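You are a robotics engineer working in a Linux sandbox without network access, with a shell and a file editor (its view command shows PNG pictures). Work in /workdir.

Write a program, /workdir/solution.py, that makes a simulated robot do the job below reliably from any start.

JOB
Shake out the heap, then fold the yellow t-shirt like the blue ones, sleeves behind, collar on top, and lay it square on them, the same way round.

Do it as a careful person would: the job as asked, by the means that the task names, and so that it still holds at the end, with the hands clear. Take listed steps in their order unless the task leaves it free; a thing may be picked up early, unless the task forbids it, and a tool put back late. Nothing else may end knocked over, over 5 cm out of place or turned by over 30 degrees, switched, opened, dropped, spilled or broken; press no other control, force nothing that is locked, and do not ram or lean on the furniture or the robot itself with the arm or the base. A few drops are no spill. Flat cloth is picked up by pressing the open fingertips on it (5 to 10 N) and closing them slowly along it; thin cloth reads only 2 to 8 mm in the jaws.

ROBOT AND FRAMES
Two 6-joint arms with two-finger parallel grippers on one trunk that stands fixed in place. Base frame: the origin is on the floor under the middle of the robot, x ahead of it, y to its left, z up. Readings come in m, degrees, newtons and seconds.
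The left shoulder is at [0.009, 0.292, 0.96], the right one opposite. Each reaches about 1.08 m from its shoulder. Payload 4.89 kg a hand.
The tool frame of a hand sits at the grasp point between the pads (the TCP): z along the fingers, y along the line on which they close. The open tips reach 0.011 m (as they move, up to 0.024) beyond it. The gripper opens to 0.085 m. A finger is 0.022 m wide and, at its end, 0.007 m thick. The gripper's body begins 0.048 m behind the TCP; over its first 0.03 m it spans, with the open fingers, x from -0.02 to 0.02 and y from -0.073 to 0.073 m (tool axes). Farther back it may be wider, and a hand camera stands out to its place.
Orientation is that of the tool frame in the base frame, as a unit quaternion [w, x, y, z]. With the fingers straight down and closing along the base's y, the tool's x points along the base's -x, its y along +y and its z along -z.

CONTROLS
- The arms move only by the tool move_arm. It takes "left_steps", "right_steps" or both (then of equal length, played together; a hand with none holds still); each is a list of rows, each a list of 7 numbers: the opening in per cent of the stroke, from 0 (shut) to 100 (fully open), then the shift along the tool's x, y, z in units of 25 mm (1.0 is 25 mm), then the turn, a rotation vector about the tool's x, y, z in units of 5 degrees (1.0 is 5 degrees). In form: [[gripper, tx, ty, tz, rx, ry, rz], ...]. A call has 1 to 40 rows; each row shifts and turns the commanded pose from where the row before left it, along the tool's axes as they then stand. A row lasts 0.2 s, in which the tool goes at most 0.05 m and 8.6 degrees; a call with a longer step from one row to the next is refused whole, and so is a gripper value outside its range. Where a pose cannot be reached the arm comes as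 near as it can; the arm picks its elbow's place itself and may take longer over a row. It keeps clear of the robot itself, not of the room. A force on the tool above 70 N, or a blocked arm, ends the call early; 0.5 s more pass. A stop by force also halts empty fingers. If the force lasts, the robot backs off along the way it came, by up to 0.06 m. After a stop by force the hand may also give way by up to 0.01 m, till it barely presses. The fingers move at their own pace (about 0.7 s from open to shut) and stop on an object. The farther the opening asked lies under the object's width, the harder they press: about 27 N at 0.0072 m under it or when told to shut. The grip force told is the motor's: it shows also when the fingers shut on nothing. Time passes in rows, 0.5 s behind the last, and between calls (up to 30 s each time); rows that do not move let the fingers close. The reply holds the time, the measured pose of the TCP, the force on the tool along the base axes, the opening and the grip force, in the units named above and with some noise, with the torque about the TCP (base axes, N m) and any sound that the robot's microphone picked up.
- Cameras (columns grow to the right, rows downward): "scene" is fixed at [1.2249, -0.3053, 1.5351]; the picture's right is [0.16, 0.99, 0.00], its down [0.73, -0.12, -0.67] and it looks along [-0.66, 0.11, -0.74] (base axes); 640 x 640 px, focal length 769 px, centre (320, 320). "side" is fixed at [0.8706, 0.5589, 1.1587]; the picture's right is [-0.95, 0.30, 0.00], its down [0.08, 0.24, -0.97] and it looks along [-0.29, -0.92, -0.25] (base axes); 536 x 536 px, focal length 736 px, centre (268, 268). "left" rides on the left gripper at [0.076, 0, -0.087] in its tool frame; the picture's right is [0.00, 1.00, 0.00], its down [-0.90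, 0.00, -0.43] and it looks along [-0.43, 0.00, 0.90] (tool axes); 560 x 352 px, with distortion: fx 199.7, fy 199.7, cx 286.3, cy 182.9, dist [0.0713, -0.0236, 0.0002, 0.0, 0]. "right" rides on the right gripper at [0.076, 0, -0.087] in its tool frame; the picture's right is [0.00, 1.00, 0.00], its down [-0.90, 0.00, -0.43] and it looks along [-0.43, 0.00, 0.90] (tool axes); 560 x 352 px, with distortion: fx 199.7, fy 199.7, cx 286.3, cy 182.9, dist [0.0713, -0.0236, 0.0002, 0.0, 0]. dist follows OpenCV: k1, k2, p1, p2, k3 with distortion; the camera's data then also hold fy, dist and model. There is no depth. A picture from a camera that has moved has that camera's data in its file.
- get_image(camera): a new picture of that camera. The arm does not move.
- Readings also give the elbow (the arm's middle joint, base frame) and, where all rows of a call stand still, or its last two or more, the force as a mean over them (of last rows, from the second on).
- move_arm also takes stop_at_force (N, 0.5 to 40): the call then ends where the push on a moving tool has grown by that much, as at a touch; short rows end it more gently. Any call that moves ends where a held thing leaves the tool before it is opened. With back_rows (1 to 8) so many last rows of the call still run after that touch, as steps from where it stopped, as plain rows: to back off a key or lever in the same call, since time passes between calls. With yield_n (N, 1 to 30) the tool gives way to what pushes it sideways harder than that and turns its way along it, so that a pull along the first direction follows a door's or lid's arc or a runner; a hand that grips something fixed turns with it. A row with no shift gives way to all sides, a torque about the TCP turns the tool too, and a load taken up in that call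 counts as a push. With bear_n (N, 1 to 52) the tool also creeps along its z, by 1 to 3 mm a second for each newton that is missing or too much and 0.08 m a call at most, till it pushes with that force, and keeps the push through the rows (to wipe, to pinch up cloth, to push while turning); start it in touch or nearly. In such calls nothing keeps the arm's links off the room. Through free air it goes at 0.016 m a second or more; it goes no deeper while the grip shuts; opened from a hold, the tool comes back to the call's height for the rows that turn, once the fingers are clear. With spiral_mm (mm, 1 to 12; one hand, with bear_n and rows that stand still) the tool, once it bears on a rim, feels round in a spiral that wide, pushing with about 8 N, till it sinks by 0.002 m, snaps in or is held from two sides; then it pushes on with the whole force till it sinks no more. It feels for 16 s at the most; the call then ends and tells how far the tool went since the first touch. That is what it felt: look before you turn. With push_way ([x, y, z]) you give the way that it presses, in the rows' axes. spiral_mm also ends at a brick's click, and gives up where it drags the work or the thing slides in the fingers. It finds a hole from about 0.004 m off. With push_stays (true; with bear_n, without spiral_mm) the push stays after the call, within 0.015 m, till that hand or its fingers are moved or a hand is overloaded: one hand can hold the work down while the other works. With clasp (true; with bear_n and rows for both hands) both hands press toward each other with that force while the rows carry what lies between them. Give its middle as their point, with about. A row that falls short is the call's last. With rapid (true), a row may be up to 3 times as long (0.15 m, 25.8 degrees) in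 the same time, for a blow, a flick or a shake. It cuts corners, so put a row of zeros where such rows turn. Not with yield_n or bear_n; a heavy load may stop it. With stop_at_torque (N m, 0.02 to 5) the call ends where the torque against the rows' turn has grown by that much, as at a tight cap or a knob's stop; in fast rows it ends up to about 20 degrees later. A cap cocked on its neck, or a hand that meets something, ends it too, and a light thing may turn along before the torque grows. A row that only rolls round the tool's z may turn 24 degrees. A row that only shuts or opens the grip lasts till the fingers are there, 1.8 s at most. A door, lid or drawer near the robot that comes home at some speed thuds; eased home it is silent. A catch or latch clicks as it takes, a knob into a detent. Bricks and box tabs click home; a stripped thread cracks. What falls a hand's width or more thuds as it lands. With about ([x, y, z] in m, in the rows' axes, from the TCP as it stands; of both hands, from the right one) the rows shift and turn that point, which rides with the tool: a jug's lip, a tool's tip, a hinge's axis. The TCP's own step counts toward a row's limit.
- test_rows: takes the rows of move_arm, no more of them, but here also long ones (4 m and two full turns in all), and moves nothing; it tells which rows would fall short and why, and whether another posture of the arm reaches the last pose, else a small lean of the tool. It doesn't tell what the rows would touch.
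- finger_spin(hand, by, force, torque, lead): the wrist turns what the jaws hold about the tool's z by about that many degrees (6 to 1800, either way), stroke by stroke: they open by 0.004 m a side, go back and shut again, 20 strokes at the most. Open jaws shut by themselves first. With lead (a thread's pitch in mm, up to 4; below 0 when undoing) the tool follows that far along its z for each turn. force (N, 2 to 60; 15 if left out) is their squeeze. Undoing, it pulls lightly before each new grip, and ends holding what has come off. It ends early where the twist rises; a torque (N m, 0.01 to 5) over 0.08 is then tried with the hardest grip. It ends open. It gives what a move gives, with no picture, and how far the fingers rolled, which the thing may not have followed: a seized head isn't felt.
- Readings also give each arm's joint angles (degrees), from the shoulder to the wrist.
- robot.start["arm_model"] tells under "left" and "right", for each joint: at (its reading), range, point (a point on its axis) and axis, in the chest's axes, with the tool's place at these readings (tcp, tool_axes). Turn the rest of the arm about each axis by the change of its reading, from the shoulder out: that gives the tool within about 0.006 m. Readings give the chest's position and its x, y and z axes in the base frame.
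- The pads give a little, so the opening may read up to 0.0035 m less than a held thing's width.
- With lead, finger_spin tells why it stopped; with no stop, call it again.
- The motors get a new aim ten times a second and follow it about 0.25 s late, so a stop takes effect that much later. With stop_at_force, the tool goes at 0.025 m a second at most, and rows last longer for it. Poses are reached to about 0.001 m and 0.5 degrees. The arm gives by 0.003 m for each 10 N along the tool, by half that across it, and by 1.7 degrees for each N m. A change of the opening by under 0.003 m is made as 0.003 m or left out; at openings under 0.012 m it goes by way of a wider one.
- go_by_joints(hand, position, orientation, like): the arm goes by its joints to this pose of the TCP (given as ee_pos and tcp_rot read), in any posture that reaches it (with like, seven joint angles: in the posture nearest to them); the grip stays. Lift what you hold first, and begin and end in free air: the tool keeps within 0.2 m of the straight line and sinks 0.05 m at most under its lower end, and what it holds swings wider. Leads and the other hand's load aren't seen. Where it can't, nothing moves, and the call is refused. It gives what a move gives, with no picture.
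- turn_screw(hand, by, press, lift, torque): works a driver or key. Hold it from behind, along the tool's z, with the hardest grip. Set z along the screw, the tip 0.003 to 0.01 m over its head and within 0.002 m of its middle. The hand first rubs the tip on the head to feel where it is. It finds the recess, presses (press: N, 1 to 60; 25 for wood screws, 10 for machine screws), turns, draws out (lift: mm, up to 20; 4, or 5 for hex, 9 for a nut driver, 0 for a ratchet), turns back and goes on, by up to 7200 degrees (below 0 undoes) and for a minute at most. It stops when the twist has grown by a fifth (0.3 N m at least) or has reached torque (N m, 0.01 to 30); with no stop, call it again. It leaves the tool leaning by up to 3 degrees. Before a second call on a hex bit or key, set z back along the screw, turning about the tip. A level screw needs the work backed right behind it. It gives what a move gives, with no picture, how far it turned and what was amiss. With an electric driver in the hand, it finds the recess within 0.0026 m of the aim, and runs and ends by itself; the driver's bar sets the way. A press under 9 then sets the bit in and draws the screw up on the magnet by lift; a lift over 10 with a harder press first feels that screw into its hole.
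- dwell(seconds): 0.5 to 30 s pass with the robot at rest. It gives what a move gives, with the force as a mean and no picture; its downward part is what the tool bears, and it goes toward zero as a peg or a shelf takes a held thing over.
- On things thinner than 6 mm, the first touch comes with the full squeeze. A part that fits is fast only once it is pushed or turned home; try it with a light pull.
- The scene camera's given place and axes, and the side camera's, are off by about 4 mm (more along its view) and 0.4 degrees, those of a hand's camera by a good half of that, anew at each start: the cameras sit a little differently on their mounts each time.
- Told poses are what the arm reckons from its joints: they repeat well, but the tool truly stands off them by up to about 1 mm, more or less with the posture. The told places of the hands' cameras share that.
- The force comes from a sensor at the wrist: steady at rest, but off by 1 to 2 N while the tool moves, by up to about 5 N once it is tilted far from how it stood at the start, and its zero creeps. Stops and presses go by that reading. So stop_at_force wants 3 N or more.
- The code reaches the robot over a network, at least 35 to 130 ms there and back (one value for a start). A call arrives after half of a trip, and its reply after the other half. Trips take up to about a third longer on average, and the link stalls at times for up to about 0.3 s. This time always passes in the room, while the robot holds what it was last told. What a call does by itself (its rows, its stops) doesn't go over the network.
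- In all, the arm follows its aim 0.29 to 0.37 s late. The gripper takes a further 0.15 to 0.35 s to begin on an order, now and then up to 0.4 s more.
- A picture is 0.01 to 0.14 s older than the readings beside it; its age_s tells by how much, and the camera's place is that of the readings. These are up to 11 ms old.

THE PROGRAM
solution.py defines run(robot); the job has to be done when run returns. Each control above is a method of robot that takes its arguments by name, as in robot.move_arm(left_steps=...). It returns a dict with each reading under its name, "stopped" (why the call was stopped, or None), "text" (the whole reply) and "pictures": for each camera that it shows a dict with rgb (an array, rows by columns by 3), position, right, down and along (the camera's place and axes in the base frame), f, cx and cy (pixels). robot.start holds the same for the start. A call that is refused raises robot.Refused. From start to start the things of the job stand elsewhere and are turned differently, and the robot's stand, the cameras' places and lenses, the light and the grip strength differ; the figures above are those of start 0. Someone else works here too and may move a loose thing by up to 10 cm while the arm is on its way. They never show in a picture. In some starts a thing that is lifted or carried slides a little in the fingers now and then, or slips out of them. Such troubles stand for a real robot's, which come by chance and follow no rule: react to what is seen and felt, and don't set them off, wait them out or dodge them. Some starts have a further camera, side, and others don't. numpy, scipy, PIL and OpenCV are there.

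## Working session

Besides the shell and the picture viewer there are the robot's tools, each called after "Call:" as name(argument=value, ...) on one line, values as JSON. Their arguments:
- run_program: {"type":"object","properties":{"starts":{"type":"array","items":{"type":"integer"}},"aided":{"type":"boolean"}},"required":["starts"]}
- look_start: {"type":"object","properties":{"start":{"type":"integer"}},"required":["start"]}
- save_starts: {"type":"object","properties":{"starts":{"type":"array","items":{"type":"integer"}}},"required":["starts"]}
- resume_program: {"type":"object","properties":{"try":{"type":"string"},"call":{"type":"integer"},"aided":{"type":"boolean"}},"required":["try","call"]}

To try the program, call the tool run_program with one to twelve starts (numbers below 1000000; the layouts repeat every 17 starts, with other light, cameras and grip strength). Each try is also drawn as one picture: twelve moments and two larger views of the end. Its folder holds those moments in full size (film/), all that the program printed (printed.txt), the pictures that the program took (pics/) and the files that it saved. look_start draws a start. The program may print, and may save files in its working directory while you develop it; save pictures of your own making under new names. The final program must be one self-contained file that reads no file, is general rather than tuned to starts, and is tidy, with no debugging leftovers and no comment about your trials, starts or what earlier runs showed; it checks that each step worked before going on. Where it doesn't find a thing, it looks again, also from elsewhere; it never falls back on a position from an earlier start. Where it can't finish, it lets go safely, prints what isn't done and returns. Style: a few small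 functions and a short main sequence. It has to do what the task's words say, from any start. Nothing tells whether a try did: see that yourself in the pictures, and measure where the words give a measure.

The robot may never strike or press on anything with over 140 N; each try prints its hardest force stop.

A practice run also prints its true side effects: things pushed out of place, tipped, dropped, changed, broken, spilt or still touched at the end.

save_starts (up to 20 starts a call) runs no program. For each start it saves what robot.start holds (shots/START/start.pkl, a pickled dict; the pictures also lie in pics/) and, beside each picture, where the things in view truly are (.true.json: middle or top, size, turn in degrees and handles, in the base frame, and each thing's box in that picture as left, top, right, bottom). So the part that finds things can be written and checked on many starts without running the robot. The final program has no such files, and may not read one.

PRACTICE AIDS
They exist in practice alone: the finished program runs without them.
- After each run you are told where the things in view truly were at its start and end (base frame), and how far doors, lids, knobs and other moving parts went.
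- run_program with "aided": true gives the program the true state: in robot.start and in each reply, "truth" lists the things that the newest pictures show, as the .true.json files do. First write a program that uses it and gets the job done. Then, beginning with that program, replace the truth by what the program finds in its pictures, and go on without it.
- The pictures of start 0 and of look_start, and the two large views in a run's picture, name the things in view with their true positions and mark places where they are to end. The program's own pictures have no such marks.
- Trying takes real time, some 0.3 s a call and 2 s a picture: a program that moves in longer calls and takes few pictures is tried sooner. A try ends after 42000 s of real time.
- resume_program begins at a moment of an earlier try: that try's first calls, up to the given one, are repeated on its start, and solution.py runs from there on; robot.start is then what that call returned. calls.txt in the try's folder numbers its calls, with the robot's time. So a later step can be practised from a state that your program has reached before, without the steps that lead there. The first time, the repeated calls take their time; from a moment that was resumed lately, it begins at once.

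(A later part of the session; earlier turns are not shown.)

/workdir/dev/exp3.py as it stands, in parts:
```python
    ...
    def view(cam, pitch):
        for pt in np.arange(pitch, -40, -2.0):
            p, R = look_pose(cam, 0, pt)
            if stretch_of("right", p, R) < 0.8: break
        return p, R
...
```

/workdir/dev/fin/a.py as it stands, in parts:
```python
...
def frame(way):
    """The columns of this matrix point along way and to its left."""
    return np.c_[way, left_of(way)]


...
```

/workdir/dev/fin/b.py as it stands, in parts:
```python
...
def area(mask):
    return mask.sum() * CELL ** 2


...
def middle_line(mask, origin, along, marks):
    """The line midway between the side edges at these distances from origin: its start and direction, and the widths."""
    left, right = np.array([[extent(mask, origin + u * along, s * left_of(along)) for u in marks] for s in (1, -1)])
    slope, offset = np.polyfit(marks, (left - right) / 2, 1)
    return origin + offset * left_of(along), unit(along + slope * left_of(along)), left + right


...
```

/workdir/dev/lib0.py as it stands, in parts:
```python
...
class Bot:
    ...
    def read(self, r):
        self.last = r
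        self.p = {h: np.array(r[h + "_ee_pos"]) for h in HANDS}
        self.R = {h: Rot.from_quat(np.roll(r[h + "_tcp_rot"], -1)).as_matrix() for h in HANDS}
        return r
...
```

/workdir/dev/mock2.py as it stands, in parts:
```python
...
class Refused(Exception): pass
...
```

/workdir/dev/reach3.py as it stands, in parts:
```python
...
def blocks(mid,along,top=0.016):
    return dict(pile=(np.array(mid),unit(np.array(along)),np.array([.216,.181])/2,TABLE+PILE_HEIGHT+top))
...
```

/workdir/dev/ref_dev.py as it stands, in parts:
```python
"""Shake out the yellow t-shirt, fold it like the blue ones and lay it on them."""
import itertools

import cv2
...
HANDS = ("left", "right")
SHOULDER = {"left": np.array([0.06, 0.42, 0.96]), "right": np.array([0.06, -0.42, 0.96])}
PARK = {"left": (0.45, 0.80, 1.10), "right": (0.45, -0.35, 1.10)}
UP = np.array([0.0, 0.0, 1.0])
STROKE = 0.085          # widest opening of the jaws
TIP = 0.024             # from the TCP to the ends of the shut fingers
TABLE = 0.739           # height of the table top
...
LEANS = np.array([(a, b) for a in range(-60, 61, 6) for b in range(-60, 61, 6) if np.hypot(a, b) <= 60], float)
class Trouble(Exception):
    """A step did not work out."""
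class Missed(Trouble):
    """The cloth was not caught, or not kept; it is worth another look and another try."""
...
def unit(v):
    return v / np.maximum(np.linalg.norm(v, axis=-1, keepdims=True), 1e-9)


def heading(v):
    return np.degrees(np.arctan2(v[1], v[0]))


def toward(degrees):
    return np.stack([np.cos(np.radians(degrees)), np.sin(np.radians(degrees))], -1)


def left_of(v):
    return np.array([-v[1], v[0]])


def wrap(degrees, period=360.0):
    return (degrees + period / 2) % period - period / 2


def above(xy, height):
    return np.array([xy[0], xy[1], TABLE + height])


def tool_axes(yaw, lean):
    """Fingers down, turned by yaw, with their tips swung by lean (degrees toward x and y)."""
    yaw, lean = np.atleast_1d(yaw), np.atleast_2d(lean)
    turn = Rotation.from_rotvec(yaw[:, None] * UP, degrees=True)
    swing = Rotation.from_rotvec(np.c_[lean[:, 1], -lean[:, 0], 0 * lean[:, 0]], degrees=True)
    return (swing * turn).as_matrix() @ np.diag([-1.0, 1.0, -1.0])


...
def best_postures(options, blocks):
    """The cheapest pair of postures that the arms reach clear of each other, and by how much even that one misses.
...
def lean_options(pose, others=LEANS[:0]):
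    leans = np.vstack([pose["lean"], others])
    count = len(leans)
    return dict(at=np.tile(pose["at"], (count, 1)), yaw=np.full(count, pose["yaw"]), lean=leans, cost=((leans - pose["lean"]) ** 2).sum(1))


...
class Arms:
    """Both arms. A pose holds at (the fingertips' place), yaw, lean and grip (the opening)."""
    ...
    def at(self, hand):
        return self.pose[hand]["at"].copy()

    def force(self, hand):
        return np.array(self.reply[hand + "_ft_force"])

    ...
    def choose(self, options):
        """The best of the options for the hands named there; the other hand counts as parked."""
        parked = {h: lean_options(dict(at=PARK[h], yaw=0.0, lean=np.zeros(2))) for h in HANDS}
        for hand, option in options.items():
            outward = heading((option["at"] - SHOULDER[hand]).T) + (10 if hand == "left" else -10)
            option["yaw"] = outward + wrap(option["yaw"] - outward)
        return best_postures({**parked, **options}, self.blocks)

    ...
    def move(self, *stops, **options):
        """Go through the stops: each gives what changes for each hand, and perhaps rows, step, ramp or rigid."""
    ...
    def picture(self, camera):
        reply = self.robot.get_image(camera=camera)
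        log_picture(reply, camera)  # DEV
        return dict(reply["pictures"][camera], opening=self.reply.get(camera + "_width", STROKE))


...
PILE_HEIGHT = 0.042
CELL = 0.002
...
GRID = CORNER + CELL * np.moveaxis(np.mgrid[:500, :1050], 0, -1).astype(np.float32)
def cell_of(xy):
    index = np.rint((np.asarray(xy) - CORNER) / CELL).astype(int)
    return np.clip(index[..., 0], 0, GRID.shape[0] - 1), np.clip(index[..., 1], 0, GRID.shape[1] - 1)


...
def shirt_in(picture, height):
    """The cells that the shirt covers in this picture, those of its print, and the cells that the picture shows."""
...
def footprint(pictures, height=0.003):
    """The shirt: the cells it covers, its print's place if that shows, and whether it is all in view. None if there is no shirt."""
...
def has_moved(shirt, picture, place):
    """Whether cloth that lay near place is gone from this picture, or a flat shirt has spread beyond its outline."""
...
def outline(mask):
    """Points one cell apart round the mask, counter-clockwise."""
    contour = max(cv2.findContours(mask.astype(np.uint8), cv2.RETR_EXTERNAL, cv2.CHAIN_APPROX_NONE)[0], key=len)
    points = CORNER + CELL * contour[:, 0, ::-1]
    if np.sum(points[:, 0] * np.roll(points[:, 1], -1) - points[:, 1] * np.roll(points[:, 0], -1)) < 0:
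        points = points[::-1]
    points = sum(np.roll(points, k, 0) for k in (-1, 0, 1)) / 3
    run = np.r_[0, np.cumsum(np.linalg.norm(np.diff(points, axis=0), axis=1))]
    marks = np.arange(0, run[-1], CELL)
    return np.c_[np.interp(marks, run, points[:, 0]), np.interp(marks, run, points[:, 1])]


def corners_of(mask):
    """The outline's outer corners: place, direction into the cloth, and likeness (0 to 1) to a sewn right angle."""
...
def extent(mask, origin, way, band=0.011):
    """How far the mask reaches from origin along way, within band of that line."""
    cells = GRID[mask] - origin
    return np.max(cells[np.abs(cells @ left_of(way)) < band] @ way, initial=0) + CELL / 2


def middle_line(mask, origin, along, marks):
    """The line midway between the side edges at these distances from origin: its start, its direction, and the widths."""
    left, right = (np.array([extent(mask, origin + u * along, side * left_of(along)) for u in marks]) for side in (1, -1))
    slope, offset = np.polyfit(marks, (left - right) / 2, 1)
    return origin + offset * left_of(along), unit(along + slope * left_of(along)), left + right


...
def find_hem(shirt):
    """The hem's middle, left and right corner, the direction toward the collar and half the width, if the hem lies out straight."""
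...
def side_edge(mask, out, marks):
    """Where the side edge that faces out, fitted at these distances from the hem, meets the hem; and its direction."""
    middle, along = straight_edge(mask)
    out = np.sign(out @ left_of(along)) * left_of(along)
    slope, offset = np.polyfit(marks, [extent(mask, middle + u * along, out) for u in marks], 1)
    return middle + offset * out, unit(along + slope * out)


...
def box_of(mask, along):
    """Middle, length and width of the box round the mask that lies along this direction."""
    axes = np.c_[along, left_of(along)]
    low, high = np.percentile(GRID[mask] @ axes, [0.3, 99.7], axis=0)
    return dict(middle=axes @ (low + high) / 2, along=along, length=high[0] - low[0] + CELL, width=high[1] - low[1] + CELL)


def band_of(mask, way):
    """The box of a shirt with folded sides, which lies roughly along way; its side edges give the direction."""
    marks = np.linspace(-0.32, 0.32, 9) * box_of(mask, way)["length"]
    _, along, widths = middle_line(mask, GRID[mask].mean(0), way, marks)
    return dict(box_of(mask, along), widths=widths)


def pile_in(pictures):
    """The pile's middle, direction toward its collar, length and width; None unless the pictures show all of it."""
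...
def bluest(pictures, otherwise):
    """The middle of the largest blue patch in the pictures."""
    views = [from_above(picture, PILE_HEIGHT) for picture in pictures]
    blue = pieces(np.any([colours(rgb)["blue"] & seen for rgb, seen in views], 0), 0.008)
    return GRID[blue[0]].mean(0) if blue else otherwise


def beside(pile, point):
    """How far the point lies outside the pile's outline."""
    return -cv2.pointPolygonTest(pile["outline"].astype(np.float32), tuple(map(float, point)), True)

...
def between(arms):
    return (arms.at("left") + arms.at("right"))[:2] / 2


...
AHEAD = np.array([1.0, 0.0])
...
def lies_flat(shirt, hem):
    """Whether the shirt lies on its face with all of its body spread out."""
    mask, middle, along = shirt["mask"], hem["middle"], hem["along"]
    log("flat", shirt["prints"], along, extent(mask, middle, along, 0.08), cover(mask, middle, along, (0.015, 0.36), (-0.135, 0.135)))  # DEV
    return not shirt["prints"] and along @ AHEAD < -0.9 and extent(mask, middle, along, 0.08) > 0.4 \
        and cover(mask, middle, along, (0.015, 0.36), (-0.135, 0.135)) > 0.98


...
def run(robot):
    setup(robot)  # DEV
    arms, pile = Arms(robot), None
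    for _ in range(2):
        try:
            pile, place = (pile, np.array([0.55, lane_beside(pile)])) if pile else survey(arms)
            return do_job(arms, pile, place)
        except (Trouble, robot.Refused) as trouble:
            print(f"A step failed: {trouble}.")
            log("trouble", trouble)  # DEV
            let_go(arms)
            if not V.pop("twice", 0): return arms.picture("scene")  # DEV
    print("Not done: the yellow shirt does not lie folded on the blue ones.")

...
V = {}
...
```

```bash
cd /workdir/dev; cat > fin/c.py <<'E'
# ---------------------------------------------------------------------------------------------------- the hands' skills

UPRIGHT = dict(lean=(0, 0))
SHORT = 0.006  # by so much a grasp may miss the planned clearances


def view_options(hand, eye, target):
    """Postures that put the hand's camera at or near eye, with target in the free part of its picture."""
    options = []
    for short in (0.0, 0.04, 0.08, 0.14):
        place = eye + short * unit((SHOULDER[hand] - eye) * [1, 1, 0])
        aim = unit(target - place)
        for yaw in range(-180, 180, 30):
            lean = unit(aim[:2]) * np.degrees(np.arccos(-aim[2])) - 7 * toward(yaw)
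            tip = place - tool_axes(yaw, lean)[0] @ [0.076, 0, -0.087 - TIP]
            options.append((tip, yaw, lean, abs(yaw) + 5000 * short))
    return dict(zip(("at", "yaw", "lean", "cost"), map(np.array, zip(*options))))


def look(arms, target, **eyes):
    """Pictures of a place on the table from the given eyes, one for each hand named; the other hand parks."""
    poses, _ = arms.choose({hand: view_options(hand, eye, above(target, 0)) for hand, eye in eyes.items()})
    arms.move({hand: dict(pose, grip=STROKE) for hand, pose in poses.items()})
    return [arms.picture(hand) for hand in eyes]


def edge_spot(edge, inward, bite=0.026, height=0.002, play=0, tilt=0):
    """One finger stands still on the cloth, bite inside its edge; the other, lower by the tilt, sweeps the edge in."""
    return dict(at=edge + (bite - 0.002) * inward, way=inward, slide=bite / 2, play=play, tilt=tilt, height=height,
                opening=bite + 0.004)


def corner_spot(corner):
    """The fingers gather the cloth just inside a corner, across it if they can."""
    return dict(at=corner["at"] + 0.028 * corner["inward"], way=left_of(corner["inward"]), slide=0.005, play=80,
                tilt=0, height=0.003, opening=0.034)


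def pinch_options(spot):
    """Postures from which the jaws shut on the spot as they slide along its way, give or take its play."""
    options = []
    for turn in np.arange(-spot["play"], spot["play"] + 1, 10):
        way = toward(heading(spot["way"]) + turn)
        start, end = above(spot["at"] - spot["slide"] * way, spot["height"]), above(spot["at"], spot["height"])
        for yaw, lean in itertools.product(heading(way) + np.array([-90, 90]), range(-45, 46, 5)):
            swing, (cos, sin) = lean * toward(yaw), toward(lean)
            on_edge = np.append(0.009 * np.clip(lean / 15, -1, 1) * cos * toward(yaw), 0.0095 * abs(sin))
            twist = 5 * abs(wrap(yaw - spot["yaw"])) if "yaw" in spot else 0.2 * abs(wrap(yaw))
            cost = (swing ** 2).sum() + 0.2 * turn ** 2 + twist
            options.append((start + on_edge, end + on_edge, wrap(yaw), swing + spot["tilt"] * way, cost))
    return dict(zip(("at", "end", "yaw", "lean", "cost"), map(np.array, zip(*options))))


def pinch_poses(arms, spots):
    """The poses in which the hands touch their spots, and that of an idle hand; None if a spot is out of reach."""
    poses, miss = arms.choose({hand: pinch_options(spot) for hand, spot in spots.items()})
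    return poses if miss <= SHORT else None


def hover(arms, spots, height):
    """Bring the open fingers over the spots; gives the poses in which they will touch."""
    poses = pinch_poses(arms, spots)
    if not poses:
        raise Trouble("the cloth lies out of reach")
    over = {h: dict(poses[h], at=poses[h]["at"] + height * UP, grip=spot["opening"]) for h, spot in spots.items()}
    idle = {h: poses[h] for h in HANDS if h not in spots and np.linalg.norm(arms.at(h) - PARK[h]) > 0.01}
    arms.move({**over, **idle})
    return {hand: poses[hand] for hand in spots}


def check_unmoved(arms, shirt, spots):
    """See from over the spots that the shirt still lies as it lay, unless a fresh look has just shown that."""
    if np.linalg.norm(shirt["middle"] - arms.doubted) < 0.005:
        return
    if any([has_moved(shirt, arms.picture(hand), spot["at"]) for hand, spot in spots.items()]):
        arms.doubted = shirt["middle"]
        raise Missed("the shirt has been moved")


def pinch(arms, shirt, spots):
    """Press the open fingertips on the spots and shut them slowly along the cloth."""
    poses = hover(arms, spots, 0.14 if shirt.get("heaped") else 0.08)
    check_unmoved(arms, shirt, spots)
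    arms.move({h: dict(p, at=p["at"] + 0.018 * UP) for h, p in poses.items()},
              dict({h: dict(at=p["at"] + 0.001 * UP) for h, p in poses.items()}, rows=2, rigid=True))
    shut = {}
    for hand, spot in spots.items():
        line = toward(poses[hand]["yaw"] + 90)
        shut[hand] = dict(at=arms.at(hand) + flat(np.copysign(spot["slide"], line @ spot["way"]) * line), grip=0.0)
    arms.move(dict({h: {} for h in spots}, rows=2, rigid=True), dict(shut, rows=4, ramp=True, rigid=True), bear_n=6)
    arms.picked.update(poses)
    if not all(map(arms.holds, spots)):
        release(arms, list(spots), opening=0.04)
        raise Missed("the fingers shut on nothing")


def release(arms, hands, way=(0, 0), wipe=0.025, opening=0.018):
    """Open the fingers, stroke on along way so that the rear one lays the edge flat, and rise."""
    opened, wiped = opening / 2 * flat(way), (opening / 2 + wipe) * flat(way)
    arms.move(dict({h: dict(at=arms.at(h) + opened, grip=opening) for h in hands}, rows=3),
              dict({h: dict(at=arms.at(h) + wiped) for h in hands}, rows=2),
              dict({h: dict(at=arms.at(h) + wiped + 0.06 * UP) for h in hands}, rows=2))


def let_go(arms):
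    """Put what is still held back where it was taken, open the fingers and raise them clear of the cloth."""
    shut = [h for h in HANDS if arms.pose[h]["grip"] == 0 and h in arms.picked]
    heights = {h: max(0.1, arms.at(h)[2] - TABLE) for h in HANDS}
    with contextlib.suppress(Trouble, arms.robot.Refused):
        arms.move({h: dict(at=above(arms.at(h), heights[h])) for h in HANDS},
                  {h: dict(arms.picked[h], at=above(arms.picked[h]["at"], heights[h])) for h in shut},
                  {h: dict(arms.picked[h], at=above(arms.picked[h]["at"], 0.015)) for h in shut})
    with contextlib.suppress(Trouble, arms.robot.Refused):
        if shut:
            release(arms, shut, opening=0.04)


def turn_over(arms, shirt, edge, target, way, height, arch):
    """Take the cloth by this point of its edge with the left hand and turn it over along way, onto the target."""
    pinch(arms, shirt, dict(left=edge_spot(edge, way)))
    start, lean = arms.at("left"), arms.pose["left"]["lean"]
    travel = above(target - 0.03 * way, height) - start
    stops = []
    for t in np.arange(1, 7) / 6:
        shift = travel * (1 - np.cos(np.pi * t)) / 2 + arch * np.linalg.norm(travel) * np.sin(np.pi * t) * UP
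        stops.append(dict(left=dict(at=start + shift, lean=(1 - t) * lean), step=0.035))
    arms.move(*stops)
    release(arms, ["left"], way)


def shifted(arms, shift, rise, **rest):
    """A stop for both hands, upright, this far from where they are."""
    return dict({h: dict(at=arms.at(h) + np.append(shift, rise), **UPRIGHT) for h in HANDS}, **rest)


def abreast(x, y, height, span, **rest):
    """A stop for both hands, side by side."""
    return {hand: dict(rest, at=above((x, y + side * span / 2), height)) for hand, side in zip(HANDS, (1, -1))}


def stretch(arms, most):
    """Draw the hands apart till the cloth between them is just taut, or to this span; gives the span to keep."""
    x, y, z = (arms.at("left") + arms.at("right")) / 2
    while arms.span() < most - 0.01:
        arms.move(dict(abreast(x, y, z - TABLE, most), step=0.01), stop_at_force=3)
        if arms.reply["stopped"] and arms.force("right")[1] - arms.force("left")[1] > 4:
            return arms.span() - 0.015
    return most


def farthest(arms, y, yaws):
    """How far ahead both hands get, abreast as they are and just over the table."""
    leans = LEANS[np.hypot(*LEANS.T) < 51]
    for x in np.arange(0.8, 0.5, -0.01):
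        goal = abreast(x, y, 0.01, arms.span(), lean=np.zeros(2))
        _, miss = best_postures({h: lean_options(dict(goal[h], yaw=yaws[h]), leans) for h in HANDS}, arms.blocks)
        if not miss:
            break
    return x


def retried(step, arms, *arguments):
    """Do a step that begins with a look; after a miss, do it again."""
    for _ in range(2):
        try:
            return step(arms, *arguments)
        except Missed:
            let_go(arms)
    return step(arms, *arguments)


E
cat > fin/d.py <<'E'
# ---------------------------------------------------------------------------------------------------- finding things

MIDDLE = np.array([0.55, 0.0])  # of what the arms reach; a search begins here


def see_shirt(arms, place, eye=0.56, height=0.003):
    """The whole shirt, seen from above."""
    for eye in (eye, 0.56, 0.62):
        hand = "left" if place[1] > -0.05 else "right"
        shirt = footprint(look(arms, place, **{hand: above(place - (0.08 * eye, 0), eye)}), height)
        if shirt and shirt["whole"]:
            return shirt
        place = shirt["middle"] - (0.03, 0) if shirt else place
    raise Trouble("the yellow shirt is not to be seen")


def see_heap(arms, place):
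    """What lies flat on the table round the heap, seen from two sides."""
    eyes = dict(left=above(place + (-0.08, 0.13), 0.33), right=above(place + (-0.03, -0.15), 0.33))
    return footprint(look(arms, place, **eyes)) or see_shirt(arms, place, height=0.008)


def find_pile(arms, place):
    """Look at the blue shirts from straight above, and tell the arms of them."""
    for eye in (0.42, 0.42, 0.5, 0.58, 0.5):
        pictures = look(arms, place, right=above(place - (0.02, 0), eye))
        pile = pile_in(pictures)
        if pile and np.linalg.norm(pile["middle"] - place) < 0.025:
            half = np.array([pile["length"], pile["width"]]) / 2
            arms.blocks["pile"] = (pile["middle"], pile["along"], half, TABLE + PILE_HEIGHT + 0.016)
            return pile
        place = bluest(pictures, place)
    raise Trouble("the blue shirts are not to be seen")


def survey(arms):
    """The pile, and where the shirt lies. Tells the arms that a wall may stand right behind the shirt."""
    pictures = look(arms, MIDDLE + (0.05, -0.05), left=above(MIDDLE + (0, 0.3), 0.58),
                    right=above(MIDDLE - (0, 0.15), 0.58))
    far_left = MIDDLE + (0, 0.6)
    shirt = footprint(pictures, 0.02) or footprint(look(arms, far_left, left=above(far_left, 0.58)), 0.02)
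    if not shirt:
        raise Trouble("the yellow shirt is not to be seen")
    pile = find_pile(arms, bluest(pictures, MIDDLE))
    shirt = see_shirt(arms, shirt["middle"], height=0.02)
    wall = max(0.87, GRID[shirt["mask"]][:, 0].max())
    arms.blocks["wall"] = (np.array([wall + 0.5, 0]), AHEAD, np.array([0.5, 2]), TABLE + 0.18)
    return pile, shirt["middle"]


def lane_beside(pile):
    """The y of the line to the left of the pile on which the spread shirt, sleeves near and hem far, has room."""
    x, y = pile["outline"].T
    least = np.max(y + np.where(x < 0.52, 0.22, 0.172))
    return max(0.2, least + np.interp(least, (0.4, 0.55), (0.04, 0)))


# ---------------------------------------------------------------------------------------------------- shaking out

CUFF_SPAN = 0.39  # a little less than the shirt measures between its held cuffs
HEAPED, SPREAD = 0.055, 0.1  # the shirt covers less than the first area in a heap, more than the second when open
SIDES = dict(near=(135, -135), left=(135, 30), right=(-30, -135))  # the directions in which a side's corners lie


def corners_to_lift(arms, shirt, pile, side):
    """A left and a right corner within reach and off the pile: those of this side, or else those farthest apart."""
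    corners = [c for c in corners_of(shirt["mask"]) if beside(pile, corner_spot(c)["at"]) > 0.015]
    pairs = [(a, b) for a in corners for b in corners
             if a["at"][1] > b["at"][1] and np.linalg.norm(a["at"] - b["at"]) > 0.1]

    def merit(pair):
        a, b = (corner["at"] for corner in pair)
        apart = np.linalg.norm(a - b)
        outermost = np.sum(toward(np.array(SIDES[side])) * [a, b]) + min(apart, 0.2) if side else apart
        return outermost + 0.02 * sum(corner["likeness"] for corner in pair)

    for pair in sorted(pairs, key=merit, reverse=True)[:12]:
        if pinch_poses(arms, dict(zip(HANDS, map(corner_spot, pair)))):
            return pair
    raise Trouble("no two corners of the shirt are within reach")


def shake_out(arms, place, pile, side):
    """Lift the heap, or this side of the shirt, by two corners, shake it and trail it down toward the robot."""
    shirt = see_shirt(arms, place, height=0.008) if side else see_heap(arms, place)
    pair, lane = corners_to_lift(arms, shirt, pile, side), lane_beside(pile)
    pinch(arms, dict(shirt, heaped=True), dict(zip(HANDS, map(corner_spot, pair))))
    hang = abreast(0.6, lane, 0.44, min(CUFF_SPAN, arms.span() + (0 if side else 0.1)), **UPRIGHT)
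    for hand, corner, to_other in zip(HANDS, pair, (-90, 90)):
        hang[hand]["yaw"] = np.clip(arms.pose[hand]["yaw"] + wrap(to_other - heading(corner["inward"])), -90, 110)
    arms.move({h: dict(at=arms.at(h) + (0.25 * (0.6 - arms.at(h)[0]), 0, 0.28)) for h in HANDS}, hang)
    span = stretch(arms, CUFF_SPAN) if area(shirt["mask"]) < SPREAD else arms.span()
    high, low = (dict(abreast(0.6, lane, height, span), rigid=True) for height in (0.44, 0.33))
    arms.move(low, low, high, high, low, low, high, high, rapid=True)
    arms.move(abreast(0.67, lane, 0.31, span, **UPRIGHT), abreast(0.365, lane, 0.025, span, **UPRIGHT))
    release(arms, HANDS, opening=0.045)
    return np.array([0.48, lane])


def lay_out(arms, shirt, hem, lane):
    """Lift the shirt by the corners of its hem till it hangs free and trail it out flat, away from the robot."""
    ends = hem["corners"]
    pinch(arms, shirt, {hand: dict(edge_spot(end + 0.015 * unit(other - end), hem["along"], play=50), yaw=yaw)
                        for hand, end, other, yaw in zip(HANDS, ends, ends[::-1], (-90, -100))})
    span, yaws = arms.span(), {h: arms.pose[h]["yaw"] + wrap(90 - heading(ends[0] - ends[1])) for h in HANDS}
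    limits = {turn: min(0.79, farthest(arms, lane, dict(yaws, right=yaws["right"] + turn)))
              for turn in (0, -10, -20, -30, 10)}
    turn = max(limits, key=lambda turn: limits[turn] - 0.0012 * abs(turn))
    limit, yaws["right"] = limits[turn], yaws["right"] + turn
    end = min(0.755, limit - 0.01)
    hang = {h: dict(p, yaw=yaws[h]) for h, p in abreast(max(0.27, end - 0.44), lane, 0.47, span, **UPRIGHT).items()}
    arms.move(abreast(max(0.4, arms.between()[0] - 0.08), lane, 0.25, span, **UPRIGHT), hang)
    arms.move(shifted(arms, (0, 0), -0.05, rows=2), abreast(end - 0.06, lane, 0.035, span, **UPRIGHT))
    arms.move(dict(abreast(end, lane, 0.009, span, **UPRIGHT), step=0.03))
    release(arms, HANDS, AHEAD, wipe=min(0.02, limit - end - 0.008))
    return np.array([end - 0.2, lane])


def side_to_lift(shirt, hem, lane, sides):
    """None for a heap, the side across from the hem if the shirt lies on its face, and else the next of the sides."""
    if area(shirt["mask"]) < HEAPED and abs(shirt["middle"][1] - lane) > 0.1:
        return None
    return "near" if hem and not shirt["prints"] else next(sides)


def spread(arms, place, pile):
    """Shake the shirt out till its hem shows, and lay it flat on its face; gives its place and width."""
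    lane, lay_outs_left, sides = lane_beside(pile), 0, itertools.cycle(("near", "left", "right", "left"))
    for _ in range(9):
        shirt = see_shirt(arms, place)
        hem, place = find_hem(shirt), shirt["middle"]
        if hem and lies_flat(shirt, hem):
            return place, hem["width"]
        try:
            if hem and lay_outs_left:
                place, lay_outs_left = lay_out(arms, shirt, hem, lane), lay_outs_left - 1
            else:
                place, lay_outs_left = shake_out(arms, place, pile, side_to_lift(shirt, hem, lane, sides)), 2
        except Missed:
            let_go(arms)
    raise Trouble("the shirt would not lie flat")


# ---------------------------------------------------------------------------------------------------- folding

LEFT, RIGHT = 1, -1
HEM_MARK, SLEEVE_MARK, TOP_MARK = 0.022, 0.3, 0.38  # distances from the hem at which the sides are taken
SLEEVE_TUCK = {RIGHT: 0.0, LEFT: 0.006}  # how far inside the pile's width the sides are folded
HEM_TUCK = {RIGHT: 0.012, LEFT: 0.022}  # more at the hem, so that it ends hidden under the shoulders
NEAREST = 0.34  # nearer than this, both hands abreast meet the robot
ROLL = 0.055  # height at which the collar is drawn over the shirt
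DRAWN_BY_LIFT = ((0.01, 0.036, 0.069, 0.11, 0.21), (0.04, 0.1, 0.15, 0.2, 0.3))  # hem's travel, and collar's lift


def fold_in(arms, place, pile, side, mark, guide):
    """Turn in this side's edge at mark from the hem, if the shirt is wider there than the pile.

    It is measured from a straight side edge: guide holds how far that runs, and how far left of the middle it lies.
    """
    shirt = see_shirt(arms, place)
    mask = shirt["mask"]
    corner, along = side_edge(mask, guide["left"] * left_of(AHEAD), np.linspace(0.04, guide["length"], 7))
    out, hem = -side * left_of(along), corner + guide["left"] * left_of(along)
    hem += (0.1 - extent(mask, hem + 0.1 * along, -along)) * along
    cells = GRID[mask] - hem
    root = hem + max(mark, cells[np.argmax(cells @ (out - along))] @ along + 0.02) * along
    reach, line = extent(mask, root, out), pile["width"] / 2
    if reach < line + (0.012 if mark == HEM_MARK else 0.02):
        return
    while beside(pile, root + reach * out) < 0.046 and reach > line + 0.05:
        reach -= CELL
    tuck, height, arch = (HEM_TUCK[side], 0.013, 0.4) if mark == HEM_MARK else (SLEEVE_TUCK[side], 0.02, 0.58)
    line -= tuck
    target = min(2 * line - reach, 0.4 * reach + 0.6 * line - 0.054)
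    turn_over(arms, shirt, root + reach * out, hem + mark * along + target * out, -out, height, arch)


def fold_sides(arms, place, pile, width):
    """Turn each sleeve onto the back, then the hem's corner on its side, then whatever still stands out."""
    left_seam, right_fold = dict(length=0.2, left=width / 2), dict(length=0.34, left=-pile["width"] / 2)
    for side, guide in ((RIGHT, left_seam), (LEFT, right_fold)):
        retried(fold_in, arms, place, pile, side, SLEEVE_MARK, left_seam)
        for mark in (HEM_MARK, TOP_MARK, SLEEVE_MARK, HEM_MARK):
            retried(fold_in, arms, place, pile, side, mark, guide)


def slide_ahead(arms, place):
    """If the collar lies too near the robot for both hands, draw the shirt ahead under the left hand's fingertips."""
    band = band_of(see_shirt(arms, place)["mask"])
    way = band["along"]
    short = NEAREST + 0.035 - (band["middle"] - band["length"] / 2 * way)[0]
    if short > 0.04:
        spot = dict(at=band["middle"] + (band["length"] / 2 - 0.05) * way, way=left_of(way), slide=0, play=0, tilt=0,
                    height=0, opening=STROKE)
        start = hover(arms, dict(left=spot), 0.08)["left"]["at"]
        arms.move(dict(left=dict(at=start), step=0.03, rigid=True))
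        arms.move(dict(left={}, rows=5, rigid=True),
                  dict(left=dict(at=start + flat(short * way)), step=0.015, rigid=True), bear_n=4)
        arms.move(dict(left=dict(at=arms.at("left") + 0.08 * UP), rigid=True))


def take_end(arms, shirt, band, bite, aside, height):
    """Pinch the near end of the band with both hands, to either side of its middle; gives that middle."""
    mask, way = shirt["mask"], band["along"]
    near_end = band["middle"] - (band["length"] / 2 - 0.04) * way
    middle, _, widths = middle_line(mask, near_end, way, (0, 0.02, 0.04, 0.06))
    aside = np.clip(widths.min() / 2 - 0.016, 0.058, aside)
    lines = [middle + side * aside * left_of(way) for side in (LEFT, RIGHT)]
    reach = [extent(mask, line, -way) for line in lines]
    pinch(arms, shirt, {h: dict(edge_spot(line - max(reach) * way, way, bite + np.ptp(reach), height, 40, 6), yaw=yaw)
                        for h, line, yaw in zip(HANDS, lines, (-90, 90))})
    return arms.between() + (middle - arms.between()) @ left_of(way) * left_of(way)


def side_ends(picture, origin, way, out):
    """Where the edge that faces out ends at the hem, and where it ends at the fold if that is in view."""
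    mask, _, seen = shirt_in(picture, 0.007)
    u, v = ((GRID[mask] - origin) @ np.c_[way, out]).T
    u, v = (values[(np.abs(u) < 0.3) & (np.abs(v - 0.09) < 0.05)] for values in (u, v))
    if area(u > 0) < 0.0002:
        raise Missed("the hem is not where it should be")
    rim, ends = u[v > v.max() - 0.04], []
    for sign in (1, -1):
        edge = v[sign * u > np.max(sign * rim) - 0.04].max()
        ends.append(origin + sign * np.max(sign * u[v > edge - 0.025]) * way + edge * out)
    corner, fold = ends
    return corner, fold if all(seen[cell_of(fold - 0.01 * way - inside * out)] for inside in (0, 0.025)) else None


def lower_half(arms, way):
    """The middle of the hem, and how far the fold's right end leads its left, seen from the hands on the collar."""
    corners, folds = zip(*(side_ends(arms.picture(hand), arms.between(), way, side * left_of(way))
                           for hand, side in zip(HANDS, (LEFT, RIGHT))))
    if abs((corners[1] - corners[0]) @ way) > 0.06:
        raise Missed("the hem is not where it should be")
    lead = 0 if any(fold is None for fold in folds) else (folds[1] - folds[0]) @ way
    return np.mean(corners, 0), np.clip(lead, -0.015, 0.015)


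def collar_over(grips, point, height):
    """A stop that holds the collar's middle over the point; grips are the hands' places on it."""
    return dict({h: dict(at=above(point + grip, height), **UPRIGHT) for h, grip in grips.items()}, step=0.03)


def fold_top(arms, place):
    """Draw the hem within reach and roll the upper half over the lower, low so that the sleeves stay in."""
    shirt = see_shirt(arms, place)
    band = band_of(shirt["mask"])
    if band["length"] < 0.39 or np.abs(band["widths"] - 0.172).max() > 0.04:
        raise Trouble("the sides are not folded in evenly")
    way, hem = band["along"], band["middle"] + band["length"] / 2 * band["along"]
    collar = take_end(arms, shirt, band, 0.04, 0.07, 0.003)
    grips = {h: arms.at(h)[:2] - collar for h in HANDS}

    limit = farthest(arms, hem[1], {h: arms.pose[h]["yaw"] for h in HANDS}) - 0.035
    excess = max(0, hem[0] - limit + 0.01)
    pull = np.clip(collar[0] - NEAREST, 0, excess)
    turn, slack, hem = collar - pull * way, max(excess - pull, 0.04), hem - excess * way

    def rolling(point, least):
        return collar_over(grips, point, max(least, np.interp((point - turn) @ way, (0, slack - 0.01), (slack, ROLL))))

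    lifts = (0.04, np.interp(excess - pull, *DRAWN_BY_LIFT), slack)
    arms.move(*(collar_over(grips, turn, lift) for lift in lifts), rolling(turn + 0.03 * way, ROLL))
    for to_go, height in ((0.17, ROLL), (0.1, 0.095), (0.04, 0.09)):
        arms.move(rolling(hem - to_go * way, height))
        hem, lead = lower_half(arms, way)
        grips.update({h: grips[h] + side * 0.4 * lead * way for h, side in zip(HANDS, (LEFT, RIGHT))})

    end = hem - (0.008 + max(0, hem[0] - limit - 0.015)) * way
    arms.move(collar_over(grips, end - 0.01 * way, ROLL), collar_over(grips, end, 0.018))
    release(arms, HANDS, way, wipe=0.02 - max(0, end[0] - limit), opening=0.022)
    return end - 0.07 * way


# ---------------------------------------------------------------------------------------------------- stacking

NEAT = 0.025  # how far the folded shirt's edges and size may be off the pile's


def over_pile(pile, grips, ahead, height, **rest):
    """A stop that holds the packet's fold square over the pile, this far from its middle toward its collar."""
    return dict({h: dict(at=above(pile["middle"] + frame(pile["along"]) @ (at + (ahead, 0)), PILE_HEIGHT + height),
                         yaw=yaw + heading(pile["along"]), **UPRIGHT) for h, (at, yaw) in grips.items()}, **rest)


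def stack(arms, place, pile):
    """Lift the packet by its fold and trail it onto the pile, from the pile's collar to its fold; gives the pile."""
    shirt = see_shirt(arms, place, 0.45, 0.012)
    band = band_of(shirt["mask"])
    if not shirt["prints"] or band["length"] > 0.28 or band["width"] > 0.24:
        raise Trouble("the top is not folded over as it should be")
    way, half, hang = band["along"], band["length"] / 2, band["length"] - 0.025
    take_end(arms, shirt, band, 0.034, 0.064, 0.006)
    fold = band["middle"] + (arms.between() - band["middle"]) @ way * way
    grips = {h: ((arms.at(h)[:2] - fold) @ frame(way), arms.pose[h]["yaw"] - heading(way)) for h in HANDS}

    arms.move(shifted(arms, 0.08 * way, 0.14), shifted(arms, 0.1 * way, hang + 0.08),
              over_pile(pile, grips, half + 0.05, hang + 0.035))
    now = pile_in([arms.picture(hand) for hand in HANDS])
    if now and np.linalg.norm(now["middle"] - pile["middle"]) > 0.025:
        pile = dict(now, along=np.sign(now["along"] @ pile["along"]) * now["along"])
        arms.move(over_pile(pile, grips, half + 0.05, hang + 0.035))

    end = 0.037 - half
    trail = ((half + 0.05, hang - 0.015), (half - 0.04, hang - 0.025), (end + 0.03, 0.05))
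    arms.move(*(over_pile(pile, grips, ahead, height, step=0.03) for ahead, height in trail),
              over_pile(pile, grips, end, 0.018, step=0.02))
    release(arms, HANDS, -pile["along"], wipe=0.015, opening=0.03)
    return pile


def report(arms, pile):
    """Look at the shirt on the pile and say whether it lies as it should."""
    pictures = look(arms, pile["middle"], right=above(pile["middle"] - (0.03, 0), 0.42))
    shirt = footprint(pictures, PILE_HEIGHT + 0.016)
    if not shirt or not shirt["prints"]:
        raise Trouble("the shirt does not lie face up on the pile")
    box = box_of(shirt["mask"], pile["along"])
    shift = np.abs((box["middle"] - pile["middle"]) @ frame(pile["along"]))
    misfit = np.abs([box["length"] - pile["length"], box["width"] - pile["width"]])
    edges, size = np.max(shift + misfit / 2), misfit.max()
    print("Done:" if max(edges, size) <= NEAT else "Not done neatly:", "the shirt lies folded on the pile,",
          f"its edges within {100 * edges:.1f} cm and its size within {100 * size:.1f} cm of the pile's.")


# ---------------------------------------------------------------------------------------------------- the job

def do_job(arms, pile, place):
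    place, width = spread(arms, place, pile)
    fold_sides(arms, place, pile, width)
    slide_ahead(arms, place)
    place = retried(fold_top, arms, place)
    pile = retried(stack, arms, place, find_pile(arms, pile["middle"]))
    report(arms, pile)


def run(robot):
    arms, pile = Arms(robot), None
    for _ in range(2):
        try:
            pile, place = (pile, np.array([MIDDLE[0], lane_beside(pile)])) if pile else survey(arms)
            do_job(arms, pile, place)
            return
        except (Trouble, robot.Refused) as trouble:
            print(f"A step failed: {trouble}.")
            let_go(arms)
    print("Not done: the yellow shirt does not lie folded on the blue ones.")
E
python - <<'E'
s=open('/workdir/dev/fin/a.py').read()
s=s.replace("import itertools\n","import contextlib\nimport itertools\n")
s=s.replace('''def above(xy, height):''','''def flat(xy):
    return np.append(xy, 0)


def above(xy, height):''')
open('/workdir/dev/fin/a.py','w').write(s)
E
cat fin/a.py fin/b.py fin/c.py fin/d.py > final.py; wc -l final.py; awk 'length($0)>120{print FILENAME": "FNR": "length($0)}' final.py
cat > same.py <<'E'
"""same calls from two builds, on the mock, with optional injected faults"""
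import sys,io,contextlib,random
from mock2 import *
class Rec(Mock):
    def __init__(s,n,mod,seed):
        super().__init__(n,mod); s.calls=[]; s.k=0; s.fault=random.Random(seed).randrange(8,75) if seed else -1; s.kind=seed%3
    def move_arm(s,**kw):
        s.calls.append(kw); s.k+=1
        if s.k>140: raise KeyboardInterrupt
        if s.k==s.fault and s.kind==0: raise Refused('test')
        r=super().move_arm(**kw)
        if s.k==s.fault and s.kind==1: r=dict(r,left_width=0.0)
        if s.k==s.fault and s.kind==2: r=dict(r,stopped='blocked')
        return r
    def get_image(s,camera):
        if camera!='scene': s.calls.append(dict(camera=camera))
        return super().get_image(camera)
def go(path,n,seed):
    src=open(path).read()
    if 'DEV' in src: src=src.replace('if not V.pop("twice", 0): return arms.picture("scene")','pass')
    mod={}; exec(src,mod); mod.setdefault('V',{})['echo']=True; m=Rec(n,mod,seed); b=io.StringIO()
    with contextlib.redirect_stdout(b):
        try: mod['run'](m)
        except KeyboardInterrupt: print('Cut')
    return m.calls,[l for l in b.getvalue().split('\n') if l[:4] in ('Done','Not ','A st','Cut')]
for a in sys.argv[3:]:
    n,_,seed=a.partition(':'); n,seed=int(n),int(seed or 0)
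    (A,pa),(B,pb)=go(sys.argv[1],n,seed),go(sys.argv[2],n,seed); worst=0; bad=None
    for i,(x,y) in enumerate(zip(A,B)):
        if x.keys()!=y.keys(): bad=i; break
        for k in x:
            if 'steps' in k:
                if np.shape(x[k])!=np.shape(y[k]): bad=i; break
                worst=max(worst,np.abs(np.array(x[k])-y[k]).max())
            elif x[k]!=y[k]: bad=i
        if bad is not None: break
    print(a,len(A),len(B),'bad',bad,'worst %.2g'%worst,pa==pb,pb)
E
(timeout 280 python same.py ref_dev.py final.py 0 2 4 6 8 10 12 14 16 > /tmp/s1.txt 2>&1 &  timeout 280 python same.py ref_dev.py final.py 1 3 5 7 9 11 13 15 > /tmp/s2.txt 2>&1; wait); sleep 20; cut -c1-200 /tmp/s1.txt /tmp/s2.txt
```

```text
1044 final.py
final.py: 431: 121
0 122 122 bad None worst 4.6e-15 True ["Done: the shirt lies folded on the pile, its edges within 0.8 cm and its size within 0.7 cm of the pile's."]
2 122 122 bad None worst 8.9e-15 True ["Done: the shirt lies folded on the pile, its edges within 1.0 cm and its size within 0.7 cm of the pile's."]
4 122 122 bad None worst 4.4e-15 True ["Done: the shirt lies folded on the pile, its edges within 0.9 cm and its size within 0.6 cm of the pile's."]
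6 122 122 bad None worst 4.4e-15 True ["Done: the shirt lies folded on the pile, its edges within 0.8 cm and its size within 0.6 cm of the pile's."]
8 122 122 bad None worst 4.4e-15 True ["Done: the shirt lies folded on the pile, its edges within 0.9 cm and its size within 0.6 cm of the pile's."]
10 122 122 bad None worst 4.6e-15 True ["Done: the shirt lies folded on the pile, its edges within 0.9 cm and its size within 0.7 cm of the pile's."]
12 127 127 bad None worst 8.9e-15 True ["Done: the shirt lies folded on the pile, its edges within 0.9 cm and its size within 0.7 cm of the pile's."]
14 122 122 bad None worst 4.4e-15 True ["Done: the shirt lies folded on the pile, its edges within 1.0 cm and its size within 0.7 cm of the pile's."]
16 127 127 bad None worst 9.2e-15 True ["Done: the shirt lies folded on the pile, its edges within 1.0 cm and its size within 0.7 cm of the pile's."]
1 122 122 bad None worst 1.3e-14 True ["Done: the shirt lies folded on the pile, its edges within 1.2 cm and its size within 0.7 cm of the pile's."]
3 122 122 bad None worst 4.4e-15 True ["Done: the shirt lies folded on the pile, its edges within 0.9 cm and its size within 0.7 cm of the pile's."]
5 123 123 bad None worst 8.9e-15 True ["Done: the shirt lies folded on the pile, its edges within 1.1 cm and its size within 0.7 cm of the pile's."]
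7 124 124 bad None worst 4.4e-15 True ["Done: the shirt lies folded on the pile, its edges within 0.8 cm and its size within 0.6 cm of the pile's."]
9 124 124 bad None worst 8.9e-15 True ["Done: the shirt lies folded on the pile, its edges within 0.8 cm and its size within 0.6 cm of the pile's."]
11 122 122 bad None worst 4.4e-15 True ["Done: the shirt lies folded on the pile, its edges within 0.9 cm and its size within 0.6 cm of the pile's."]
13 122 122 bad None worst 4.4e-15 True ["Done: the shirt lies folded on the pile, its edges within 0.8 cm and its size within 0.6 cm of the pile's."]
15 122 122 bad None worst 4.4e-15 True ["Done: the shirt lies folded on the pile, its edges within 0.8 cm and its size within 0.6 cm of the pile's."]
```

```bash
cd /workdir/dev; sed -n 431p final.py; python - <<'E'
s=open('/workdir/dev/fin/b.py').read()
s=s.replace('"""The line midway between the side edges at these distances from origin: its start and direction, and the widths."""','"""The line midway between the side edges at these distances from origin: start, direction, and the widths."""')
open('/workdir/dev/fin/b.py','w').write(s)
E
cat fin/a.py fin/b.py fin/c.py fin/d.py > final.py; awk 'length($0)>120{print FILENAME": "FNR": "length($0)}' final.py
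cat > lint.py <<'E'
import ast,sys,builtins,collections,symtable
src=open(sys.argv[1]).read(); t=ast.parse(src)
loads=collections.Counter(n.id for n in ast.walk(t) if isinstance(n,ast.Name) and isinstance(n.ctx,ast.Load))
attrs={n.attr for n in ast.walk(t) if isinstance(n,ast.Attribute)}
top=symtable.symtable(src,'s','exec'); G={s.get_name() for s in top.get_symbols() if s.is_assigned() or s.is_imported() or s.is_namespace()}
print('unused globals',[g for g in G if not loads[g] and g!='run'])
def walk(st):
    for s in st.get_symbols():
        if s.is_global() and s.get_name() not in G and not hasattr(builtins,s.get_name()): print('undefined',st.get_name(),s.get_name())
        if st.get_type()=='function' and s.is_local() and s.get_name() in G: print('shadows',st.get_name(),s.get_name())
    for c in st.get_children(): walk(c)
walk(top)
for f in ast.walk(t):
    if isinstance(f,ast.FunctionDef):
        L={n.id for n in ast.walk(f) if isinstance(n,ast.Name) and isinstance(n.ctx,ast.Load)}
        S={n.id for n in ast.walk(f) if isinstance(n,ast.Name) and isinstance(n.ctx,ast.Store)}|{a.arg for a in f.args.args}
        if S-L-{'_','self'}: print('unused in',f.name,S-L-{'_','self'})
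        if f.end_lineno-f.lineno>22: print('long',f.name,f.end_lineno-f.lineno)
    if isinstance(f,ast.ClassDef):
        print('unused methods',[m.name for m in f.body if isinstance(m,ast.FunctionDef) and m.name not in attrs and m.name!='__init__'])
E
python lint.py final.py
(timeout 500 python same.py ref_dev.py final.py 0:1 2:2 4:3 6:4 8:5 10:6 12:7 14:8 16:9 0:19 1:20 > /tmp/s1.txt 2>&1 &  timeout 500 python same.py ref_dev.py final.py 1:10 3:11 5:12 7:13 9:14 11:15 13:16 15:17 2:18 3:22 5:25 > /tmp/s2.txt 2>&1; wait); sleep 15; cut -c1-260 /tmp/s1.txt /tmp/s2.txt
```

```text
    """The line midway between the side edges at these distances from origin: its start and direction, and the widths."""
unused globals []
shadows arm_shape a
shadows arm_shape b
shadows best_postures a
shadows best_postures b
shadows blend a
shadows blend b
shadows row_between a
shadows row_between b
shadows rows_needed a
shadows rows_needed b
shadows move a
shadows move b
shadows colours b
shadows outline run
shadows cover a
shadows cover b
shadows corners_to_lift a
shadows corners_to_lift b
shadows merit a
shadows merit b
unused methods []
unused methods []
long arm_shape 24
unused methods []
long fold_top 28
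long stack 23
0:1 122 122 bad None worst 4.6e-15 True ["Done: the shirt lies folded on the pile, its edges within 0.8 cm and its size within 0.7 cm of the pile's."]
2:2 175 175 bad None worst 1.1e-14 True ['A step failed: blocked.', 'A step failed: the shirt would not lie flat.', 'Not done: the yellow shirt does not lie folded on the blue ones.']
4:3 188 188 bad None worst 4.4e-15 True ['A step failed: test.', 'Cut']
6:4 122 122 bad None worst 4.4e-15 True ["Done: the shirt lies folded on the pile, its edges within 0.8 cm and its size within 0.6 cm of the pile's."]
8:5 189 189 bad None worst 4.4e-15 True ['A step failed: blocked.', 'Cut']
10:6 178 178 bad None worst 4.4e-15 True ['A step failed: test.', 'A step failed: the shirt would not lie flat.', 'Not done: the yellow shirt does not lie folded on the blue ones.']
12:7 127 127 bad None worst 8.9e-15 True ["Done: the shirt lies folded on the pile, its edges within 0.9 cm and its size within 0.7 cm of the pile's."]
14:8 188 188 bad None worst 4.4e-15 True ['A step failed: blocked.', 'Cut']
16:9 190 190 bad None worst 9.9e-15 True ['A step failed: test.', 'Cut']
0:19 195 195 bad None worst 1.8e-14 True ['A step failed: the shirt would not lie flat.', 'Cut']
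1:20 126 126 bad None worst 1.3e-14 True ['A step failed: blocked.', "Done: the shirt lies folded on the pile, its edges within 1.2 cm and its size within 0.7 cm of the pile's."]
1:10 195 195 bad None worst 1.6e-14 True ['A step failed: the shirt would not lie flat.', 'Cut']
3:11 196 196 bad None worst 4.4e-15 True ['A step failed: blocked.', 'Cut']
5:12 194 194 bad None worst 9.9e-15 True ['A step failed: test.', 'Cut']
7:13 124 124 bad None worst 4.4e-15 True ["Done: the shirt lies folded on the pile, its edges within 0.8 cm and its size within 0.6 cm of the pile's."]
9:14 129 129 bad None worst 8.9e-15 True ['A step failed: blocked.', "Done: the shirt lies folded on the pile, its edges within 1.0 cm and its size within 0.7 cm of the pile's."]
11:15 189 189 bad None worst 4.4e-15 True ['A step failed: test.', 'A step failed: the shirt would not lie flat.', 'Not done: the yellow shirt does not lie folded on the blue ones.']
13:16 122 122 bad None worst 4.4e-15 True ["Done: the shirt lies folded on the pile, its edges within 0.8 cm and its size within 0.6 cm of the pile's."]
15:17 196 196 bad None worst 4.7e-15 True ['A step failed: blocked.', 'Cut']
2:18 185 185 bad None worst 8.9e-15 True ['A step failed: test.', 'A step failed: the shirt would not lie flat.', 'Not done: the yellow shirt does not lie folded on the blue ones.']
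3:22 122 122 bad None worst 4.4e-15 True ["Done: the shirt lies folded on the pile, its edges within 0.9 cm and its size within 0.7 cm of the pile's."]
5:25 123 123 bad None worst 8.9e-15 True ["Done: the shirt lies folded on the pile, its edges within 1.1 cm and its size within 0.7 cm of the pile's."]
```

```bash
cd /workdir/dev; python - <<'E'
s=open('fin/b.py').read()
s=s.replace('''    run = np.r_[0, np.cumsum(np.linalg.norm(np.diff(points, axis=0), axis=1))]
    marks = np.arange(0, run[-1], CELL)
    return np.c_[np.interp(marks, run, points[:, 0]), np.interp(marks, run, points[:, 1])]''','''    walked = np.r_[0, np.cumsum(np.linalg.norm(np.diff(points, axis=0), axis=1))]
    marks = np.arange(0, walked[-1], CELL)
    return np.c_[np.interp(marks, walked, points[:, 0]), np.interp(marks, walked, points[:, 1])]''')
open('fin/b.py','w').write(s)
E
echo 'cd /workdir/dev; cat fin/a.py fin/b.py fin/c.py fin/d.py > final.py; cp final.py ../solution.py' > mkfinal.sh; bash mkfinal.sh; python same.py ref_dev.py ../solution.py 12; grep -n -E "DEV|log\(|truth|open\(" ../solution.py; cp ../solution.py final_028.py
cat > fresh.py <<'E'
import random,os,re,sys
used={int(re.search(r'start(\d+)',d).group(1)) for d in os.listdir('/workdir/runs') if 'start' in d}
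random.seed(int(sys.argv[1])); out=[]
for L in map(int,sys.argv[2:]):
    while True:
        n=17*random.randrange(100,58000)+L
        if n not in used: break
    out.append(n)
print(out)
E
python fresh.py 2028 0 1 3 5 6 7 10 11 12 14 15 16
```

```text
12 127 127 bad None worst 8.9e-15 True ["Done: the shirt lies folded on the pile, its edges within 0.9 cm and its size within 0.7 cm of the pile's."]
[397324, 924495, 200858, 789043, 32680, 416456, 405341, 293516, 182762, 733139, 14125, 210867]
```

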